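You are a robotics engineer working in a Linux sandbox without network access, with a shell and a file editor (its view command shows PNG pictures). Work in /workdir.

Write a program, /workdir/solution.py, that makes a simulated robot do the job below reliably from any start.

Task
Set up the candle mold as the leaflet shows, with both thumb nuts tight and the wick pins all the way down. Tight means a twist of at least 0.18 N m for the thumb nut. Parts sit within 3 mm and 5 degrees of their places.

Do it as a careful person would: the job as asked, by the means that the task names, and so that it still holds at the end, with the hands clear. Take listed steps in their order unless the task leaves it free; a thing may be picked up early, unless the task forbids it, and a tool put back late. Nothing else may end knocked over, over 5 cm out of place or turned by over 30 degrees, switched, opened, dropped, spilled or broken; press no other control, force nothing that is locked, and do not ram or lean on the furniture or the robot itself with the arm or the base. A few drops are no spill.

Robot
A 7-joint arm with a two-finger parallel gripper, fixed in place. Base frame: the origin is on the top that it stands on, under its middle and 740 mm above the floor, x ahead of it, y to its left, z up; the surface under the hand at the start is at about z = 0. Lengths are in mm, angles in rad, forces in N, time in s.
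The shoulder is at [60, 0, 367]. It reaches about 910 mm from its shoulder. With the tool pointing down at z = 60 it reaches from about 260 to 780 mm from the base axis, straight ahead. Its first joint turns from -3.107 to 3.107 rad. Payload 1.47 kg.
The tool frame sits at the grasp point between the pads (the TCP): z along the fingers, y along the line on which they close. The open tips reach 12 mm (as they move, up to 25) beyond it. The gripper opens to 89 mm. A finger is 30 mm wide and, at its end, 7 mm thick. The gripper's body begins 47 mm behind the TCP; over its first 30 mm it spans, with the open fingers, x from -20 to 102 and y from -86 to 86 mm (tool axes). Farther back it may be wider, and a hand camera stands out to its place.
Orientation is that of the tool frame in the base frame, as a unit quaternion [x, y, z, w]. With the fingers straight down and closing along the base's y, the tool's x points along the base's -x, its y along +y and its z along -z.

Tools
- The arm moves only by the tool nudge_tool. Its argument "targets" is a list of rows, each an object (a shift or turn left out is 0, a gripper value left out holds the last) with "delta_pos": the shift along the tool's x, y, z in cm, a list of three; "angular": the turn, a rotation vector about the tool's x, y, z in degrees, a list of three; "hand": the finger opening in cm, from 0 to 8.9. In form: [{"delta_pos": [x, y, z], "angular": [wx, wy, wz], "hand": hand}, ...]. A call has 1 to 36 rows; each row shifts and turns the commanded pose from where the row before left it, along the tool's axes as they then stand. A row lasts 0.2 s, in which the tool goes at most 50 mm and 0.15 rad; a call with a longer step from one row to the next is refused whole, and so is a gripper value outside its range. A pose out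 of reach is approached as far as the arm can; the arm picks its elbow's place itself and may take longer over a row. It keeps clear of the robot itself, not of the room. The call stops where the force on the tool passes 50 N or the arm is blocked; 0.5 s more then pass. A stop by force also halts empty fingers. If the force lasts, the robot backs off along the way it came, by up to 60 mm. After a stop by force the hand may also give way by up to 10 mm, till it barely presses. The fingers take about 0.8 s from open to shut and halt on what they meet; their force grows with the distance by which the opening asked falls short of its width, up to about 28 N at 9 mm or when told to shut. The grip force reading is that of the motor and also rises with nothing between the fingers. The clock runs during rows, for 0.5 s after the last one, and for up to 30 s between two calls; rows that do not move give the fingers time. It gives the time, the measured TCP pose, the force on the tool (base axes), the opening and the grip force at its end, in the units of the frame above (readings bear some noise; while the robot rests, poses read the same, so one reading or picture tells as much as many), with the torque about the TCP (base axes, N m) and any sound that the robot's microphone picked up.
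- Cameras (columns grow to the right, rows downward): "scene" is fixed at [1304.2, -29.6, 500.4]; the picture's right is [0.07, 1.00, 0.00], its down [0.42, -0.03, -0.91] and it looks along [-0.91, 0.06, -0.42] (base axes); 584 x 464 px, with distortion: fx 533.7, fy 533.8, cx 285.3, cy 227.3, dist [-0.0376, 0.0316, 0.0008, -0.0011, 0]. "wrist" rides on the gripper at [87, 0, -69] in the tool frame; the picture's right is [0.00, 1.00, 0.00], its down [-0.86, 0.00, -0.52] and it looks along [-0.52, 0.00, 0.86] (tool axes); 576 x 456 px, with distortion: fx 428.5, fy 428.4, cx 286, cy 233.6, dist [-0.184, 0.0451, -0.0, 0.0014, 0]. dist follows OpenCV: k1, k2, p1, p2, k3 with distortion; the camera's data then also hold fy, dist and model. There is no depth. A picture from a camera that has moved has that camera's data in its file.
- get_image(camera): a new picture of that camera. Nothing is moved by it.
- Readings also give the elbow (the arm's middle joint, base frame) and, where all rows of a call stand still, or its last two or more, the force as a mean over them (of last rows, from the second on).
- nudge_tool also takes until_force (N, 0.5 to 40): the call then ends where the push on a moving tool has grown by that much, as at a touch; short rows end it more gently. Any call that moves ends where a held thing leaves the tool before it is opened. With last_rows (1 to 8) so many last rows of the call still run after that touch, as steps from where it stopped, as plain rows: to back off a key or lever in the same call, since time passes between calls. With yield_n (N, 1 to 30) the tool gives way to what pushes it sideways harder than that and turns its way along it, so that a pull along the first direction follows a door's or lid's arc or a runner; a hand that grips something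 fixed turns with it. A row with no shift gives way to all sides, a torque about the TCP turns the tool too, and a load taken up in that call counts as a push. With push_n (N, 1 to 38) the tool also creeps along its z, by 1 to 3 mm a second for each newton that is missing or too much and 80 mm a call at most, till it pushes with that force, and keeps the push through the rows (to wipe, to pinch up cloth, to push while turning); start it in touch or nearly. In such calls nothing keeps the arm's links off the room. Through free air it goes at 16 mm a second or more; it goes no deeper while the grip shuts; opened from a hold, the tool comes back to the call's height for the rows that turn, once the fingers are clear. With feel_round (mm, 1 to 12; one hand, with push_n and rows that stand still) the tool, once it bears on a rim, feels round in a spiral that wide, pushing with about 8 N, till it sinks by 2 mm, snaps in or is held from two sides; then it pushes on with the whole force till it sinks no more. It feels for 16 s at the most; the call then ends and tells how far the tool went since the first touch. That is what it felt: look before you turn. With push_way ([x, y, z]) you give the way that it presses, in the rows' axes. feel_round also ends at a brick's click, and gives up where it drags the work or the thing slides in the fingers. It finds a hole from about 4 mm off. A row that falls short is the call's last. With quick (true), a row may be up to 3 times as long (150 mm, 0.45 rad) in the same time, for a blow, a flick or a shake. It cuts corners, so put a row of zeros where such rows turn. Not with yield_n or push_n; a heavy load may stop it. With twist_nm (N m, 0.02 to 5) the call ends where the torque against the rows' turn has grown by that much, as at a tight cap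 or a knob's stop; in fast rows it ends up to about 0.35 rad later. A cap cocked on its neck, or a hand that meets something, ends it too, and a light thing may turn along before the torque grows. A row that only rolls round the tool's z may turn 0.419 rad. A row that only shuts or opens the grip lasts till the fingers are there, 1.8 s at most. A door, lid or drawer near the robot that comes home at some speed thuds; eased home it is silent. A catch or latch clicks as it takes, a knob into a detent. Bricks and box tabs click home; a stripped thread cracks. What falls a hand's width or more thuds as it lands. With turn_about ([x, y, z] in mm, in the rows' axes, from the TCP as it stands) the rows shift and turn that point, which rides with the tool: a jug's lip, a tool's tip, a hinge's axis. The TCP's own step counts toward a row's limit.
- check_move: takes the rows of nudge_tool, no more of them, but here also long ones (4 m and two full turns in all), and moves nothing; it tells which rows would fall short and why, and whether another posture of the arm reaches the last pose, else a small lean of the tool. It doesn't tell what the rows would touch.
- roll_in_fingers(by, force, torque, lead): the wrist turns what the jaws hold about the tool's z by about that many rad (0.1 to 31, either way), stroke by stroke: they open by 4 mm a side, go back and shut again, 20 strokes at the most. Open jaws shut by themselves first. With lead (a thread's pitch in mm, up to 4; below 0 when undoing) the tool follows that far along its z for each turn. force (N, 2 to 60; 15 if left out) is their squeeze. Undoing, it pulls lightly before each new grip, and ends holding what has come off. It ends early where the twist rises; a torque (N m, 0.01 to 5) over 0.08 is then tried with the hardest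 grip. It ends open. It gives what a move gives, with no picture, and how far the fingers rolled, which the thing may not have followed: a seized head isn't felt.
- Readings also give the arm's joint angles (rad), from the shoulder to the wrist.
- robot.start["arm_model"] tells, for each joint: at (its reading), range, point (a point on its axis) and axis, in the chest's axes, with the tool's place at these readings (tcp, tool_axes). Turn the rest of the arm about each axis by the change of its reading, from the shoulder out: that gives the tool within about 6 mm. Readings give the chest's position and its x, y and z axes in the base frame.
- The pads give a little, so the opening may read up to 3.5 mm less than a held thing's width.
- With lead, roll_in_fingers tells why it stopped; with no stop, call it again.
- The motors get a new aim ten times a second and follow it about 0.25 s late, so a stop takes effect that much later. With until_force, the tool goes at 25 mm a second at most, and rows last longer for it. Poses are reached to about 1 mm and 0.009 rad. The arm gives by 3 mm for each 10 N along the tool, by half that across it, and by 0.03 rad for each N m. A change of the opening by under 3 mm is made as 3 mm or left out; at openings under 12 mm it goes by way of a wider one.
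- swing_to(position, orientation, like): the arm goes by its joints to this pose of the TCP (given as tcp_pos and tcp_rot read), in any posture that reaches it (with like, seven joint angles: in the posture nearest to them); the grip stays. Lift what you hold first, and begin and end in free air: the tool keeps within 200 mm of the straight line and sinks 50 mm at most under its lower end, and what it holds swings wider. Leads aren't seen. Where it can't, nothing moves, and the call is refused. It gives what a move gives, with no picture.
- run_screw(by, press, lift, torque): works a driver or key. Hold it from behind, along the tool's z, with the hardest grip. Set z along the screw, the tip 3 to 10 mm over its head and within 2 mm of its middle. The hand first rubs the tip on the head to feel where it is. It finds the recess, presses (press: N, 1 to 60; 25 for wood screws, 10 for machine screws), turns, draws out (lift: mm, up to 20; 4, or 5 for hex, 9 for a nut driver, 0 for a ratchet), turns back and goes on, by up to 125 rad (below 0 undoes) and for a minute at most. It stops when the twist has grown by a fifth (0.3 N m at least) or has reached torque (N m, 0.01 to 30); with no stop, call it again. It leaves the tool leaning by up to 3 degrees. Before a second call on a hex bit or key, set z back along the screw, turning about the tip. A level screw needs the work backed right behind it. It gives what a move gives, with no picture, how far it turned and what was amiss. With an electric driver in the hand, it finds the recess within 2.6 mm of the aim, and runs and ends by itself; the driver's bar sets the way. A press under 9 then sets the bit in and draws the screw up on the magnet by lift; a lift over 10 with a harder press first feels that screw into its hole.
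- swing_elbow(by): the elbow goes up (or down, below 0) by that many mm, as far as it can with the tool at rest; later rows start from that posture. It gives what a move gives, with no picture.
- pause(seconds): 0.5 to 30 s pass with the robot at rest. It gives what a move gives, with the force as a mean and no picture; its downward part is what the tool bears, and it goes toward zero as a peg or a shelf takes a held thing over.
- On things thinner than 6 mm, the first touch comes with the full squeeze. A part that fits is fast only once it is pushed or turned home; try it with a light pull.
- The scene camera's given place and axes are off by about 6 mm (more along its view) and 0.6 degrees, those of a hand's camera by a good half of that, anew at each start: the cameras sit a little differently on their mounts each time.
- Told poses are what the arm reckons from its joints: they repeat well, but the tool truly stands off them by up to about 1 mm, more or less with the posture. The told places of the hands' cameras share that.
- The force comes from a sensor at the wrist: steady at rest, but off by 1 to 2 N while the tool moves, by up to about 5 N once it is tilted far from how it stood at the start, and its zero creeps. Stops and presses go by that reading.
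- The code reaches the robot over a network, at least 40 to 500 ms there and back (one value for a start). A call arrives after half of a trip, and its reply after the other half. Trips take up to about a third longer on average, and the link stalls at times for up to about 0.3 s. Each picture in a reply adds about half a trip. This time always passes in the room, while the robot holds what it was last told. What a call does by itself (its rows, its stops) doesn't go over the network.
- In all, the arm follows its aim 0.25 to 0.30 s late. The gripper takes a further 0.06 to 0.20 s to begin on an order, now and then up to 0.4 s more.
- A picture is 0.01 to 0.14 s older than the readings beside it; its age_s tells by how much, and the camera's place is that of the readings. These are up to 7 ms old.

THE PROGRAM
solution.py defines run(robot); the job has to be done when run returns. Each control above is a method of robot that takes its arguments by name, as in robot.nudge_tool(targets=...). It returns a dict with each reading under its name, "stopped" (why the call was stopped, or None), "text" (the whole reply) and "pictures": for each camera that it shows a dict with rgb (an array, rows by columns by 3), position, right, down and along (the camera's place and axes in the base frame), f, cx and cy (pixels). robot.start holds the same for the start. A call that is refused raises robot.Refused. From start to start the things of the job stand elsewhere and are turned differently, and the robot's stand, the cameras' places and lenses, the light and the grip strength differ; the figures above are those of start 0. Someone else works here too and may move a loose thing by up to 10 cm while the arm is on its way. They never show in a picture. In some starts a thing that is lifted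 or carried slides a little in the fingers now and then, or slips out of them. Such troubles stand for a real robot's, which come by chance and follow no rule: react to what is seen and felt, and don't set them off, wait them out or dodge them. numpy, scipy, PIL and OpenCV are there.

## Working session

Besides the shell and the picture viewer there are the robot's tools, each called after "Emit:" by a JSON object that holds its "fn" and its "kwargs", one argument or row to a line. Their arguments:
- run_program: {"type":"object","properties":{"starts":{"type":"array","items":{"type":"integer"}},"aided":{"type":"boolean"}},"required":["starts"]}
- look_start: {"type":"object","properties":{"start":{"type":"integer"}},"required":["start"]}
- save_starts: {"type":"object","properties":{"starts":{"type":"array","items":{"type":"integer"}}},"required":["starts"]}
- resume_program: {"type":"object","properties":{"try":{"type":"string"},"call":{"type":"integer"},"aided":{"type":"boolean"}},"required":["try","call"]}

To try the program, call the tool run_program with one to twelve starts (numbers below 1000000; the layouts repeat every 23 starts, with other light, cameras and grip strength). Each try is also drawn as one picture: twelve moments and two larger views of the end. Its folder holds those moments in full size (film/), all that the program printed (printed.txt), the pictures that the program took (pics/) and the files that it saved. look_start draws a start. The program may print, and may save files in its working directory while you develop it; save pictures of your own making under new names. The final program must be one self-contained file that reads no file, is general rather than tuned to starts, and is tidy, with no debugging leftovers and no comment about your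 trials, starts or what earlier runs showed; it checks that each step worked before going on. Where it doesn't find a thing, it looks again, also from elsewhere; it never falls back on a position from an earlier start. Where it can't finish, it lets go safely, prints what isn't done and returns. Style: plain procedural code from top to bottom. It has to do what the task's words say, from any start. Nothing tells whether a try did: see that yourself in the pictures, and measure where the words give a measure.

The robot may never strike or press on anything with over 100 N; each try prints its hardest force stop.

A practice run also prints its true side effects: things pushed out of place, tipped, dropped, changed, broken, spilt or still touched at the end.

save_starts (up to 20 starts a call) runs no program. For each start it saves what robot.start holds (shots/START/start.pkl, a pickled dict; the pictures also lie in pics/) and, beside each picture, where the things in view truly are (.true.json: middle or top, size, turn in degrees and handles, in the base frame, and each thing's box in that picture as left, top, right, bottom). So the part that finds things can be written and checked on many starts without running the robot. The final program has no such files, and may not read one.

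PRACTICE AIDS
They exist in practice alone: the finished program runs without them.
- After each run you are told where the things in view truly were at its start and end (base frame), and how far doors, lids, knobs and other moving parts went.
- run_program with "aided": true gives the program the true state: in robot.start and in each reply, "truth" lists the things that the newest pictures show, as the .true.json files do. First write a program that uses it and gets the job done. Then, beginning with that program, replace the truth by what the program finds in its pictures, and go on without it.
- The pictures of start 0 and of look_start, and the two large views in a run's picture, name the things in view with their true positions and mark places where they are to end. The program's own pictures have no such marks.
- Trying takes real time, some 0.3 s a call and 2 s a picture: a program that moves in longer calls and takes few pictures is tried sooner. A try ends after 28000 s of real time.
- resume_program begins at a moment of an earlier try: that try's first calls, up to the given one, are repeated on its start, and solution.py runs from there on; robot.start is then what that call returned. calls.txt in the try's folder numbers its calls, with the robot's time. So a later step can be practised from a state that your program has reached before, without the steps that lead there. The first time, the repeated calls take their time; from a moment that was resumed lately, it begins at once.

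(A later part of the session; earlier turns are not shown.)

```bash
cd /workdir; cat src/a_head.py src/b_vision.py
```

```text
"""Sets up the candle mold: three tubes, the wick bridge, two thumb nuts, three wick pins.

Lengths are in mm and angles in rad. A pose is a 4 x 4 matrix. A part's frame lies in
the middle of its top with z up; the mold's frame lies on the bench under the square
plug, with x towards the hexagonal plug.
"""
import itertools
import re

import cv2
import numpy as np
from scipy.ndimage import gaussian_filter1d, maximum_filter
from scipy.optimize import least_squares
from scipy.spatial.transform import Rotation

# The parts: number of sides (0 if round), half width between the fingers, height.
SIDES = {"round tube": 0, "square tube": 4, "hexagonal tube": 6, "bridge": 2, "nut": 0, "pin": 0}
HALF = {"round tube": 25.0, "square tube": 23.5, "hexagonal tube": 24.5,
        "bridge": 13.0, "nut": 13.5, "pin": 8.0}
HEIGHT = {"round tube": 66.0, "square tube": 66.0, "hexagonal tube": 66.0,
          "bridge": 14.0, "nut": 15.0, "pin": 105.0}
TUBE_WALL = 2.55
# What shows from above of a part that lies: half length and half width of a patch, and its height over the axis.
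PATCH = {"round tube": (33, 15, 20), "square tube": (33, 23.5, 23.5), "hexagonal tube": (33, 14, 24.5),
         "nut": (7.5, 12, 0), "pin": (13, 8, 0)}
LIFTS = (0, 8, 16, 26, 40)
BRIDGE_HALF_LENGTH = 140.0
NUT_DISC, NUT_HUB_RADIUS = 10.0, 8.2
PIN_HEAD, PIN_SHAFT = 26.0, 3.5
PIN_PROFILE = ((5.6, 0.0), (8.0, -4.0), (8.0, -22.0), (4.5, -26.0))
PIN_SHAFT_GLINT = 1.3
PIN_TOP_IN_BLOCK, BLOCK_TOP = 111.0, 41.0

# The mold.
TUBES = {"round tube": -72.0, "square tube": 0.0, "hexagonal tube": 72.0}
STUDS = (-125.0, 125.0)
BRIDGE_HOLES = {-125.0: 3.4, -72.0: 2.3, 0.0: 2.3, 72.0: 2.3, 125.0: 3.4}
PLATE = (144.4, 42.0, 16.0)
PLUG_TOP = 29.2
STUD_TOP = 104.0
BRIDGE_TOP = 96.0
CLEAR_HEIGHT = 136.0
# Besides the bench, a dropped part may stand on the mold: the height and half width of each such floor.
FLOORS = {"nut": ((PLATE[2], PLATE[1]), (BRIDGE_TOP, 13.0)), "bridge": ((82.0, 40.0), (STUD_TOP, 15.0))}
# After so many seconds the search for a lost part is given up.
PATIENCE = 2600.0

# The nuts: thread pitch, widest reading on two flats, first turn, and from there the way and angle to the bridge.
PITCH, NUT_ON_FLATS, FIRST_TURN, NUT_TRAVEL, NUT_RUN = 1.0, 25.4, 2.8, 5.6, 34.4
# The twist that a nut is given and the least that counts as tight, in N m.
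TWIST, TIGHT = 0.28, 0.21

# The robot.
SHOULDER = np.array([60.0, 0.0, 367.0])
WRIST_BEHIND, WRIST_ASIDE, WRIST_RADIUS, FULL_STRETCH = 246.7, 76.0, 60.0, 648.8
# The arm meets the robot's own mast beyond this bearing.
FAR_LEFT = 1.9
CAMERA_PLACE = np.array([87.0, 0.0, -69.0])
CAMERA_SLANT = 0.543
STAND = np.array([[135, 212, 100], [-135, 212, 100], [-135, -140, 100], [135, -140, 100]], float)

# How deep the finger tips reach below a part's top, and how much wider than the part they open.
GRIP_DEPTH = {"round tube": 33.0, "square tube": 33.0, "hexagonal tube": 33.0,
              "bridge": 11.5, "nut": 12.5, "pin": 22.0}
PLAY = {"round tube": 14.0, "square tube": 14.0, "hexagonal tube": 14.0, "bridge": 11.0, "nut": 11.0, "pin": 14.0}
NUT_OPENING = 38.0
TILTS = (0, 0.15, -0.15, 0.3, -0.3, 0.42, -0.42, 0.54)
# For a part that has fallen over: the tilts, and how far behind the finger tips its middle is gripped.
FALLEN_TILTS = (-0.55, *TILTS, 0.8, 1.0, 1.15)
FALLEN_DEPTH = {"round tube": 12.0, "square tube": 12.0, "hexagonal tube": 12.0, "nut": 2.5, "pin": 4.5}
SEARCH = ((0, 0), (1, 0), (-1, 0), (0, 1), (0, -1), (2, 0), (-2, 0), (1, 1), (-1, -1), (1, -1), (-1, 1))
PIN_SEARCH = [(2.5 * x, y) for y in (0, 2.2, -2.2) for x in (0, 1, -1, 2, -2, 3, -3)]

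# Pictures are balanced so that the bench has this colour. The weights of red, green
# and blue below make a feature that falls from the inside of an outline to its outside.
BENCH_COLOUR = np.array([200.0, 150.0, 100.0])
RED = (1.0, -1.0, 0.0)
BLUE = (-1.0, 0.0, 1.0)
GREY = (-0.5, 0.0, 1.0)
YELLOW = (0.4, 0.4, -1.3)
HOLLOW = (0.0, -0.3, -0.7)
HOLE = (-0.3, -0.7, 0.0)
ANY_COLOUR = None

# How far a fit may take a part from its guessed pose: shifts, then turns, in its own axes.
STANDING = np.array([30.0, 30.0, 0.01, 1e-4, 1e-4, 0.5])
CLOSE_BY = np.array([30.0, 30.0, 1.5, 1e-4, 1e-4, 0.5])
GRIPPED = np.array([3.0, 3.0, 0.2, 1e-4, 1e-4, 0.02])
ON_STUD = np.array([0.5, 0.5, 8.0, 1e-4, 1e-4, 1e-4])
LYING = np.array([8.0, 30.0, 30.0, 0.5, 0.2, 0.02])
SLID = np.array([8.0, 1.0, 8.0, 0.002, 0.1, 0.002])
MIN_FIT = {"round tube": 0.76, "square tube": 0.7, "hexagonal tube": 0.76, "bridge": 0.55, "nut": 0.7, "pin": 0.62}
MIN_FIT_LYING = {"round tube": 0.62, "square tube": 0.62, "hexagonal tube": 0.62, "nut": 0.55, "pin": 0.42}


# ---------------------------------------------------------------- geometry

def frame(position=(0, 0, 0), turn=(0, 0, 0)):
    pose = np.eye(4)
    pose[:3, :3] = Rotation.from_rotvec(turn).as_matrix()
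    pose[:3, 3] = position
    return pose


def level(x, y, z, yaw=0.0):
    return frame((x, y, z), (0, 0, yaw))


def raised(pose, by):
    return frame((0, 0, by)) @ pose


def carry(pose, points):
    return np.asarray(points, float) @ pose[:3, :3].T + pose[:3, 3]


def between(first, second):
    """The second pose in the frame of the first."""
    return np.linalg.inv(first) @ second


def turn_of(pose):
    return Rotation.from_matrix(pose[:3, :3]).as_rotvec()


def heading(pose):
    return np.arctan2(-pose[0, 1], pose[1, 1])


def wrapped(angle, period=2 * np.pi):
    return (angle + period / 2) % period - period / 2


def apart(first, second):
    return np.linalg.norm(first[:2, 3] - second[:2, 3])


def ring(sides, half, z, x=0.0, steps=40):
    """Corners of a circle, or of a polygon that has flats towards +y and -y."""
    count = sides or steps
    radius = half / np.cos(np.pi / count) if sides else half
    angles = np.pi / 2 + (np.arange(count) + 0.5) * 2 * np.pi / count
    return np.c_[x + radius * np.cos(angles), radius * np.sin(angles), np.full(count, z)]


def rectangle(half_x, half_y, z):
    return np.array([[half_x, half_y, z], [-half_x, half_y, z],
                     [-half_x, -half_y, z], [half_x, -half_y, z]])


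def upright(pose):
    return pose[2, 2] > 0.8


def lying(pose):
    return abs(pose[2, 2]) <= 0.8


def turned_over(kind, pose):
    return pose @ frame((0, 0, -HEIGHT[kind]), (0, np.pi, 0))


def middle_of(kind, pose):
    """The middle of the part's body; for a pin, of its head."""
    return carry(pose, (0, 0, -(PIN_HEAD if kind == "pin" else HEIGHT[kind]) / 2))


def laid(kind, middle, yaw, pitch=0.0):
    """The pose of a part that lies on its side, with its top towards yaw and raised by pitch."""
    centred = level(*-middle_of(kind, np.eye(4)), np.pi / 6 if SIDES[kind] == 6 else 0.0)
    return level(*middle, yaw) @ frame(turn=(0, np.pi / 2 - pitch, 0)) @ centred


def corners_of(kind):
    top = rectangle(BRIDGE_HALF_LENGTH, HALF[kind], 0) if kind == "bridge" else ring(SIDES[kind], HALF[kind], 0, steps=16)
    return np.vstack([top, top - (0, 0, HEIGHT[kind])])


def width_in(kind, grip):
    """The part's width between the pads; the grip is the tool's pose in the part's frame."""
    on_shaft = kind == "pin" and carry(grip, (0, 0, finger_reach(0)))[2] < -PIN_HEAD - 14
    return PIN_SHAFT if on_shaft else np.ptp(corners_of(kind) @ grip[:3, 1])


def alike(kind, pose):
    """The poses in which the part stands the same."""
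    count = 1 if lying(pose) else SIDES[kind] or 24
    return [pose @ level(0, 0, 0, 2 * np.pi * index / count) for index in range(count)]


def turned_like(kind, pose, other):
    """Of the poses in which the part stands the same, the one that is turned most like the other."""
    turn = heading(between(pose, other))
    return pose @ level(0, 0, 0, turn - wrapped(turn, 2 * np.pi / SIDES[kind]) if SIDES[kind] else turn)


def finger_reach(opening):
    """How far the finger tips stand beyond the TCP; they swing on 55 mm links."""
    return np.sqrt(55.0 ** 2 - (opening / 2 - 9.0) ** 2) - 30.0


def hand_boxes(opening):
    """The hand as boxes (lowest corner, highest corner) in the tool frame, fingers first."""
    tip, inner = finger_reach(opening), opening / 2
    knuckle, bend = 53.5 - 0.11 * opening, 59 + 0.1 * opening
    boxes = []
    for half_x, thickness, far, near in ((15, 7.5, 0, 13), (15, 16, 13, 46), (18, 0.56 * knuckle, 46, 53),
                                         (18, 0.82 * knuckle, 53, bend), (15, knuckle, bend, 105)):
        boxes.append([[-half_x, inner, tip - near], [half_x, inner + thickness, tip - far]])
        boxes.append([[-half_x, -inner - thickness, tip - near], [half_x, -inner, tip - far]])
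    boxes += [[[-24, -53, -77], [24, 53, -47]], [[-40, -53, -150], [40, 53, -77]],
              [[-48, -55, -300], [48, 55, -150]], [[66, -18, -100], [112, 18, -47]],
              [[24, -8, -135], [90, 8, -80]]]
    return np.array(boxes, float)


# ---------------------------------------------------------------- pictures

def balanced(rgb):
    """The picture with its colour cast and brightness evened out against the bench."""
    image = rgb.astype(np.float32)
    pixels = image[::4, ::4].reshape(-1, 3) + 1
    warmth = np.log(pixels[:, :2] / pixels[:, 1:])
    wooden = pixels[(warmth[:, 0] > 0.08) & (warmth[:, 0] < 0.48) & (warmth[:, 1] > 0.24)
                    & (warmth[:, 1] < 0.75) & (pixels[:, 0] > 70)]
    if len(wooden) < 300:
        return image
    lighter = wooden[wooden[:, 1] >= np.percentile(wooden[:, 1], 30)]
    return image * (BENCH_COLOUR / np.median(lighter, axis=0)).astype(np.float32)


def make_view(picture):
    pose = frame(picture["position"])
    axes = np.array([picture["right"], picture["down"], picture["along"]], float).T
    pose[:3, :3] = Rotation.from_matrix(axes).as_matrix()
    return {"image": balanced(picture["rgb"]), "told": pose, "pose": pose, "fingers": None,
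            "focal": np.array([picture["f"], picture.get("fy", picture["f"])]),
            "middle": np.array([picture["cx"], picture["cy"]]),
            "lens": np.array(picture.get("dist", np.zeros(5)), float)}


def project(view, points):
    """Pixels of base-frame points; what lies far outside the view lands off the picture."""
    local = (points - view["pose"][:3, 3]) @ view["pose"][:3, :3]
    depth = np.maximum(local[..., 2], 1.0)
    x, y = local[..., 0] / depth, local[..., 1] / depth
    k1, k2, p1, p2, k3 = view["lens"]
    square = np.minimum(x * x + y * y, 1.7)
    gain = 1 + square * (k1 + square * (k2 + square * k3))
    bent = np.stack([x * gain + 2 * p1 * x * y * (square < 1.7) + p2 * (square + 2 * np.minimum(x * x, 1.7)),
                     y * gain + 2 * p2 * x * y * (square < 1.7) + p1 * (square + 2 * np.minimum(y * y, 1.7))], -1)
    return bent * view["focal"] + view["middle"]


def sample(view, pixels, border=cv2.BORDER_REPLICATE):
    pixels = np.clip(pixels, -1000, 5000).astype(np.float32)
    return cv2.remap(view["image"], pixels[..., 0], pixels[..., 1], cv2.INTER_LINEAR,
                     borderMode=border, borderValue=tuple(BENCH_COLOUR))


def visible(view, points):
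    """Which points are inside the picture and not behind a finger."""
    pixels = project(view, points)
    size = np.array(view["image"].shape[1::-1])
    seen = ((pixels > 4) & (pixels < size - 5)).all(axis=1)
    if view["fingers"] is not None:
        to_tool = np.linalg.inv(view["tool"])
        eye = carry(to_tool, view["pose"][:3, 3])
        rays = carry(to_tool, points) - eye + 1e-9
        cuts = (view["fingers"][:, :, None] - eye) / rays
        enter, leave = cuts.min(axis=1).max(axis=2), cuts.max(axis=1).min(axis=2)
        seen &= ~((enter < leave) & (enter < 1)).any(axis=0)
    return seen


def plan_view(view, centre, reach, z, step):
    """The picture laid onto the level plane at z, and each cell's place on that plane."""
    ticks = np.arange(-reach, reach + step / 2, step)
    x, y = np.meshgrid(centre[0] + ticks, centre[1] + ticks)
    cells = np.stack([x, y, np.full_like(x, z)], -1)
    return sample(view, project(view, cells), cv2.BORDER_CONSTANT), cells


def log_ratio(image, first, second):
    return np.log((image[..., first] + 6) / (image[..., second] + 6))


def ramp(values, low, high):
    return np.clip((values - low) / (high - low), 0, 1).astype(np.float32)


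def stencil(outlines, yaw, step, filled=True):
    """A kernel that takes the mean over these outlines, turned by yaw."""
    turned = [carry(level(0, 0, 0, yaw), outline)[:, :2] / step for outline in outlines]
    half = int(max(np.linalg.norm(outline, axis=1).max() for outline in turned)) + 2
    kernel = np.zeros((2 * half + 1, 2 * half + 1), np.uint8)
    corners = [np.round((outline + half) * 16).astype(np.int32) for outline in turned]
    if filled:
        cv2.fillPoly(kernel, corners, 255, cv2.LINE_AA, 4)
    else:
        cv2.polylines(kernel, corners, True, 255, 1, cv2.LINE_AA, 4)
    return kernel.astype(np.float32) / kernel.sum()


def mean_over(feature, outlines, yaw, step, filled=True):
    return cv2.filter2D(feature, -1, stencil(outlines, yaw, step, filled))


def peaks(scores, yaws, cells, floor, count, spacing):
    """Level poses at the highest peaks of score maps, which are one for each yaw."""
    scores = np.array(scores)
    best = scores.max(axis=0)
    rows, columns = np.nonzero((best == maximum_filter(best, spacing)) & (best > floor))
    order = np.argsort(-best[rows, columns])[:count]
    return [level(*cells[row, column], yaws[scores[:, row, column].argmax()])
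            for row, column in zip(rows[order], columns[order])]


# ---------------------------------------------------------------- fitting outlines

def silhouette(corners, eye):
    """The corners of a convex body that form its outline as seen from the eye."""
    ahead = corners.mean(axis=0) - eye
    axes = np.linalg.svd(ahead[None])[2]
    local = (corners - eye) @ axes.T
    flat = (1000 * local[:, 1:] / local[:, :1]).astype(np.float32)
    return corners[cv2.convexHull(flat, returnPoints=False).ravel()]


def closed(corners, colour):
    """An outline: the starts and ends of its stretches, a point inside, its colour."""
    return corners, np.roll(corners, -1, axis=0), corners.mean(axis=0), colour


def plate_outline(eye):
    """The edges of the plate's top that face away from the eye."""
    starts, ends, inside, colour = closed(rectangle(*PLATE), BLUE)
    middles = (starts + ends) / 2
    far = ((middles - inside) * (eye - middles)).sum(axis=1) < 0
    return starts[far], ends[far], inside, colour


def prism_outline(sides, half, high, low, eye):
    """The edges of a prism or cylinder between two heights that show from its side."""
    top, bottom = ring(sides, half, high), ring(sides, half, low)
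    middles = (top + np.roll(top, -1, axis=0)) / 2
    facing = ((eye - middles) * middles)[:, :2].sum(axis=1) > 0
    long = facing | np.roll(facing, 1) if sides else facing ^ np.roll(facing, 1)
    upper, lower = facing | (eye[2] > high), facing | (eye[2] < low)
    return (np.vstack([top[long], top[upper], bottom[lower]]),
            np.vstack([bottom[long], np.roll(top, -1, axis=0)[upper], np.roll(bottom, -1, axis=0)[lower]]),
            np.array([0, 0, (high + low) / 2]), ANY_COLOUR)


def nut_outlines(eye, on_its_side):
    """A nut is a disc with a hub under it; the disc hides the hub from above."""
    below, low = eye[2] < -NUT_DISC, -HEIGHT["nut"]
    outlines = [closed(ring(0, 3.0, low if below else 0, 0, 20), HOLE)]
    for radius, top, bottom in [(HALF["nut"], 0, -NUT_DISC), (NUT_HUB_RADIUS, -NUT_DISC, low)][:1 + below]:
        outlines.append(prism_outline(0, radius, top, bottom, eye) if on_its_side
                        else closed(ring(0, radius, bottom if below else top), ANY_COLOUR))
    return outlines


def outlines_of(kind, eye, on_its_side):
    """What shows of a part, in its own frame."""
    if kind == "mold":
        outlines = [plate_outline(eye)]
        for tube, x in TUBES.items():
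            half = HALF[tube] - 3.0
            corners = np.vstack([ring(SIDES[tube], half, PLATE[2], x),
                                 ring(SIDES[tube], half, PLUG_TOP - 3.6, x),
                                 ring(SIDES[tube], half - 1.9, PLUG_TOP, x)])
            outlines.append(closed(silhouette(corners, eye), RED))
        return outlines
    half = HALF[kind]
    if kind in TUBES and on_its_side:
        return [prism_outline(SIDES[kind], half, 0, -HEIGHT[kind], eye)]
    if kind in TUBES:
        return [closed(ring(SIDES[kind], half - TUBE_WALL, 0), HOLLOW),
                closed(ring(SIDES[kind], half, 0), GREY)]
    if kind == "bridge":
        return [closed(rectangle(BRIDGE_HALF_LENGTH, half, 0), ANY_COLOUR)] + [
            closed(ring(0, radius, 0, x, 16), HOLE) for x, radius in BRIDGE_HOLES.items()]
    if kind == "nut":
        return nut_outlines(eye, on_its_side)
    rings = [ring(0, radius, z) for radius, z in PIN_PROFILE]
    head = silhouette(np.vstack(rings), eye)
    if np.linalg.norm(eye) < 150:
        return [closed(head, ANY_COLOUR), closed(rings[0], ANY_COLOUR)]
    if on_its_side:
        shaft = np.vstack([ring(0, PIN_SHAFT_GLINT, z, steps=6) for z in (-PIN_HEAD - 2, 4 - HEIGHT[kind])])
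        return [closed(head, YELLOW), closed(silhouette(shaft, eye), GREY)]
    return [closed(head, YELLOW)]


def find_edges(view, kind, pose, reach):
    """Looks across the part's expected outline for the real one, up to reach pixels away.

    Returns the outline's visible points, their normals and found pixels in the picture,
    whether an edge was found at each, and the share of the outline that is visible.
    """
    eye = carry(np.linalg.inv(pose), view["pose"][:3, 3])
    spacing = 3 * np.linalg.norm(eye) / view["focal"][0]
    offsets = np.arange(-reach - 1.5, reach + 1.6, 0.25)
    parts, total = [], 0
    for starts, ends, inside, colour in outlines_of(kind, eye, lying(pose)):
        counts = np.maximum(1, np.linalg.norm(ends - starts, axis=1) // spacing).astype(int)
        along = np.repeat(ends - starts, counts, axis=0)
        shares = np.concatenate([(np.arange(count) + 0.5) / count for count in counts] + [[]])
        points = np.repeat(starts, counts, axis=0) + along * shares[:, None]
        total += len(points)
        seen = visible(view, carry(pose, points))
        if not seen.any():
            continue
        points, along = points[seen], along[seen]
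        pixels = project(view, carry(pose, points))
        tangents = project(view, carry(pose, points + 1e-3 * along)) - pixels
        tangents /= np.linalg.norm(tangents, axis=1, keepdims=True) + 1e-12
        outward = project(view, carry(pose, points + 1e-3 * (points - inside))) - pixels
        normals = tangents[:, ::-1] * [1, -1]
        normals *= np.sign((normals * outward).sum(axis=1, keepdims=True))
        lines = pixels[:, None] + offsets[:, None] * normals[:, None]
        profiles = sum(sample(view, lines + side * tangents[:, None]) for side in (-0.8, 0, 0.8)) / 3
        slopes = -4 * gaussian_filter1d(profiles, 2.5, axis=1, order=1, mode="nearest")
        if colour is ANY_COLOUR or kind in TUBES and reach * spacing < 3:
            fall = np.linalg.norm(slopes, axis=2) / 1.5
        else:
            fall = slopes @ np.array(colour)
        crests = (fall[:, 1:-1] >= fall[:, :-2]) & (fall[:, 1:-1] > fall[:, 2:]) & (abs(offsets[1:-1]) <= reach)
        at = (fall[:, 1:-1] * crests).argmax(axis=1) + 1
        before, top, after = (fall[np.arange(len(at)), at + shift] for shift in (-1, 0, 1))
        shift = offsets[at] + 0.125 * np.clip((after - before) / (2 * top - before - after + 1e-6), -1, 1)
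        found = (top > 3.5) & (abs(offsets[at]) <= reach)
        parts.append((points, normals, pixels + shift[:, None] * normals, found))
    if not parts:
        return np.zeros((0, 3)), np.zeros((0, 2)), np.zeros((0, 2)), np.zeros(0, bool), 0.0
    points, normals, pixels, found = (np.concatenate(column) for column in zip(*parts))
    return points, normals, pixels, found, len(points) / total


def misfit(view, pose, edges):
    points, normals, pixels = edges[:3]
    return ((project(view, carry(pose, points)) - pixels) * normals).sum(axis=1)


def softened(residuals, scale):
    """Residuals whose squares grow only slowly beyond the scale, so that strays count little."""
    return np.sign(residuals) * np.sqrt(np.log1p((residuals / scale) ** 2))


def fit_part(views, kind, guess, slack, reaches):
    """The pose at which the part's outline lies on the edges in the views.

    Also returns the share of the visible outline that fits, and the share that is visible.
    """
    def posed(scaled):
        return guess @ frame(*np.split(scaled * slack, 2))

    scaled = np.zeros(6)
    for reach in reaches:
        edges = [find_edges(view, kind, posed(scaled), reach) for view in views]
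        found, shown = np.concatenate([edge[3] for edge in edges]), np.mean([edge[4] for edge in edges])
        if found.sum() < 12:
            return guess, 0.0, shown

        def errors(scaled):
            return np.concatenate([misfit(view, posed(scaled), edge) for view, edge in zip(views, edges)])

        scaled = least_squares(lambda trial: np.r_[softened(errors(trial)[found], reach / 3), trial],
                               scaled, method="lm", xtol=1e-4, ftol=1e-4).x
    return posed(scaled), np.mean(found & (abs(errors(scaled)) < 0.9)), shown


# ---------------------------------------------------------------- finding things

def guess_mold(view, centre, reach):
    """Where three red plugs stand in a row on a blue plate."""
    step = 3.0
    plan, cells = plan_view(view, centre, reach, 23.0, step)
    red = ramp(log_ratio(plan, 0, 1), 0.5, 0.75)
    blue = ramp(log_ratio(plan, 2, 0), -0.25, 0.0)
    plugs = [ring(0, 19, 0, x) for x in TUBES.values()]
    plate = [rectangle(135, 33, 0)]
    yaws = np.radians(np.arange(0, 180, 4))
    scores = [(mean_over(red, plugs, yaw, step) - mean_over(red, plate, yaw, step, False))
              * mean_over(blue, plate, yaw, step, False) for yaw in yaws]
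    return [raised(pose, -23.0) for pose in peaks(scores, yaws, cells, 0.15, 1, 25)]


def guess_tubes(view, kind, centre, reach, top):
    """Where a thin grey rim of this shape shows."""
    step = 1.25
    plan, cells = plan_view(view, centre, reach, top, step)
    shape = cv2.getStructuringElement(cv2.MORPH_ELLIPSE, (7, 7))
    rims = ramp(cv2.morphologyEx(plan @ np.float32(GREY), cv2.MORPH_TOPHAT, shape), 4, 25)
    dark = ramp(plan[..., 2], 130, 70)
    sides, half = SIDES[kind], HALF[kind]
    yaws = np.radians(np.arange(0, 360 / sides, 5)) if sides else [0.0]
    inside = mean_over(dark, [ring(0, 15, 0)], 0, step)
    scores = [inside * mean_over(rims, [ring(sides, half - TUBE_WALL / 2, 0)], yaw, step, False)
              for yaw in yaws]
    return peaks(scores, yaws, cells, 0.25, 3, 25)


def guess_bridge(view, centre, reach, top):
    """Where dark dots on brown wood are spaced like the bridge's holes."""
    step = 1.0
    plan, cells = plan_view(view, centre, reach + BRIDGE_HALF_LENGTH, top, step)
    around = np.dstack([mean_over(plan[..., channel], [ring(0, 7, 0)], 0, step, False) for channel in range(3)])
    closing = cv2.morphologyEx(plan[..., 0], cv2.MORPH_CLOSE, np.ones((11, 11), np.uint8))
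    darkness = 1 - cv2.GaussianBlur(plan[..., 0], (0, 0), 0.9) / (np.minimum(around[..., 0], closing) + 5)
    brown = (abs(log_ratio(around, 0, 1) - 0.34) < 0.18) & (abs(log_ratio(around, 1, 2) - 0.25) < 0.22)
    dots = np.array([pose[:2, 3] for pose in peaks([darkness * brown], [0.0], cells, 0.33, 40, 11)])
    holes = np.array(list(BRIDGE_HOLES))
    guesses = []
    for first, second in itertools.combinations(dots, 2):
        length = np.linalg.norm(second - first)
        along = (second - first) / length
        for one, other in itertools.combinations(holes, 2):
            if abs(length - (other - one)) < 2 + 0.015 * length:
                middle = (first + second) / 2 - along * (one + other) / 2
                gaps = np.linalg.norm((middle + holes[:, None] * along)[:, None] - dots, axis=2).min(axis=1)
                if (gaps < 3).sum() >= 3:
                    guesses.append((np.minimum(gaps, 5).sum(), *middle, np.arctan2(along[1], along[0])))
    return [level(x, y, top, yaw) for _, x, y, yaw in sorted(guesses)[:1]]


def yellowness(image):
    return ramp(log_ratio(image, 1, 2), 0.62, 0.85) * ramp(log_ratio(image, 0, 1), 0.75, 0.6)


def guess_nuts(view, centre, reach, top):
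    """Where a dark dot shows in a disc that is yellow or glares."""
    step = 1.0
    plan, cells = plan_view(view, centre, reach, top, step)
    face = [ring(0, 6.5, 0), ring(0, 9.5, 0)]
    brass = np.maximum(yellowness(plan), ramp(plan[..., 1], 170, 200))
    middle = mean_over(plan[..., 1], [ring(0, 1.5, 0)], 0, step)
    darkness = 1 - middle / (mean_over(plan[..., 1], face, 0, step, False) + 1)
    return peaks([mean_over(brass, face, 0, step, False) ** 2 * darkness], [0.0], cells, 0.08, 10, 15)


def guess_pins(view, centre, reach, top):
    """Where a yellow spot as large as a pin's head shows."""
    step, depth = 1.25, PIN_HEAD / 2
    plan, cells = plan_view(view, centre, reach, top - depth, step)
    score = cv2.GaussianBlur(mean_over(yellowness(plan), [ring(0, HALF["pin"] + 2, 0)], 0, step), (0, 0), 2)
    return [raised(pose, depth) for pose in peaks([score], [0.0], cells, 0.3, 8, 11)]


def find_standing(view, kind, centre, reach, floor):
    """The parts of a kind that stand at the floor's height within reach of the centre, as (quality, kind, pose)."""
    top = PIN_TOP_IN_BLOCK if kind == "pin" else floor + HEIGHT[kind]
    if kind in TUBES:
        guesses = guess_tubes(view, kind, centre, reach, top)
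    else:
        guesses = {"bridge": guess_bridge, "nut": guess_nuts, "pin": guess_pins}[kind](view, centre, reach, top)
    found = []
    for guess in guesses:
        scale = view["focal"][0] / np.linalg.norm(guess[:3, 3] - view["pose"][:3, 3])
        widest = max(2.5, (2 if kind in TUBES else 4) * scale)
        pose, fitting, shown = fit_part([view], kind, guess, STANDING, (widest, (widest + 2) / 2, 2))
        if fitting > MIN_FIT[kind] and shown > 0.5:
            found.append((fitting ** 3 * shown * min(scale, 2) ** 0.5, kind, pose))
    return found


def greyness(image):
    blue = log_ratio(image, 2, 0)
    return ramp(blue, -0.45, -0.25) * ramp(blue, 0.2, 0.1)


def along_shaft(views, head):
    """The pose of a lying pin with its head here and its shaft where a thin grey line leads away."""
    poses = [laid("pin", head, yaw, pitch) for yaw in np.radians(np.arange(0, 360, 2))
             for pitch in np.arange(-0.5, 0.8, 0.07)[::3 - len(views)] if 90 * np.sin(pitch) < head[2] + 3]
    lines = np.array([(0, y, z) for y in (0, -4, 4) for z in range(-30, -94, -4)], float)
    points = np.array([carry(pose, lines) for pose in poses])
    score = 0
    for view in views:
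        middle, left, right = np.split(log_ratio(sample(view, project(view, points)), 2, 0), 3, axis=1)
        score = score + np.clip(np.minimum(abs(middle - left), abs(middle - right)), 0, 0.2).mean(axis=1)
    return poses[np.argmax(score)]


def find_lying(views, kind, centre, reach, lifts, count):
    """The ways in which a part may lie near the centre, lifted off the bench by so much, as (quality, pose)."""
    length, width, above = PATCH[kind]
    step, yaws, found = width / 6, np.radians(np.arange(0, 180, 6)), []
    for lift in lifts:
        plans = [plan_view(view, centre, reach, HALF[kind] + lift + above, step) for view in views]
        patch = sum((greyness if kind in TUBES else yellowness)(plan) for plan, _ in plans) / len(plans)
        scores = [mean_over(patch, [rectangle(length - step, width - step, 0)], yaw, step)
                  - mean_over(patch, [rectangle(length + 2 * step, width + 2 * step, 0)], yaw, step, False)
                  for yaw in yaws]
        for peak in peaks(scores, yaws, plans[0][1], 0.25, count, 15):
            middle = peak[:3, 3] - (0, 0, above)
            guesses = [along_shaft(views, middle)] if kind == "pin" else [
                laid(kind, middle, heading(peak) + turn, pitch) for pitch in ((-0.25, 0, 0.25) if lift else (0,))
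                for turn in (np.arange(0, 6, np.pi / 6) if kind == "nut" else (0,))]
            for guess in guesses:
                pose, fitting, shown = fit_part(views, kind, guess, LYING, (7, 5, 3, 2))
                found.append((fitting * min(1, shown / 0.6), pose))
    return sorted(found, key=lambda way: -way[0])


def find_leaflet(views, mold):
    """The ends of the leaflet's foot: the edge of the largest white patch that faces the mold."""
    white = False
    for view in views:
        plan, cells = plan_view(view, mold[:2, 3], 600, 0.0, 4.0)
        white = white | (log_ratio(plan, 2, 0) > -0.25) & (plan[..., 1] > 110) & (plan[..., 1] < 245)
    white &= (abs(carry(np.linalg.inv(mold), cells)[..., :2]) > (180, 70)).any(axis=2)
    white = cv2.morphologyEx(white.astype(np.uint8), cv2.MORPH_OPEN, np.ones((5, 5), np.uint8))
    white = cv2.morphologyEx(white, cv2.MORPH_CLOSE, np.ones((7, 7), np.uint8))
    contours = cv2.findContours(white, cv2.RETR_EXTERNAL, cv2.CHAIN_APPROX_SIMPLE)[0]
    best, foot = 0.0, None
    for contour in contours:
        if cv2.contourArea(contour) < 1000:
            continue
        hull = cv2.approxPolyDP(cv2.convexHull(contour), 2.5, True)[:, 0]
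        corners = cells[hull[:, 1], hull[:, 0]]
        for first, second in zip(corners, np.roll(corners, -1, axis=0)):
            facing = np.cross(first - mold[:3, 3], first - second)[2]
            score = facing / np.linalg.norm((first + second) / 2 - mold[:3, 3]) ** 2
            if score > best:
                best, foot = score, (first, second)
    return foot
```

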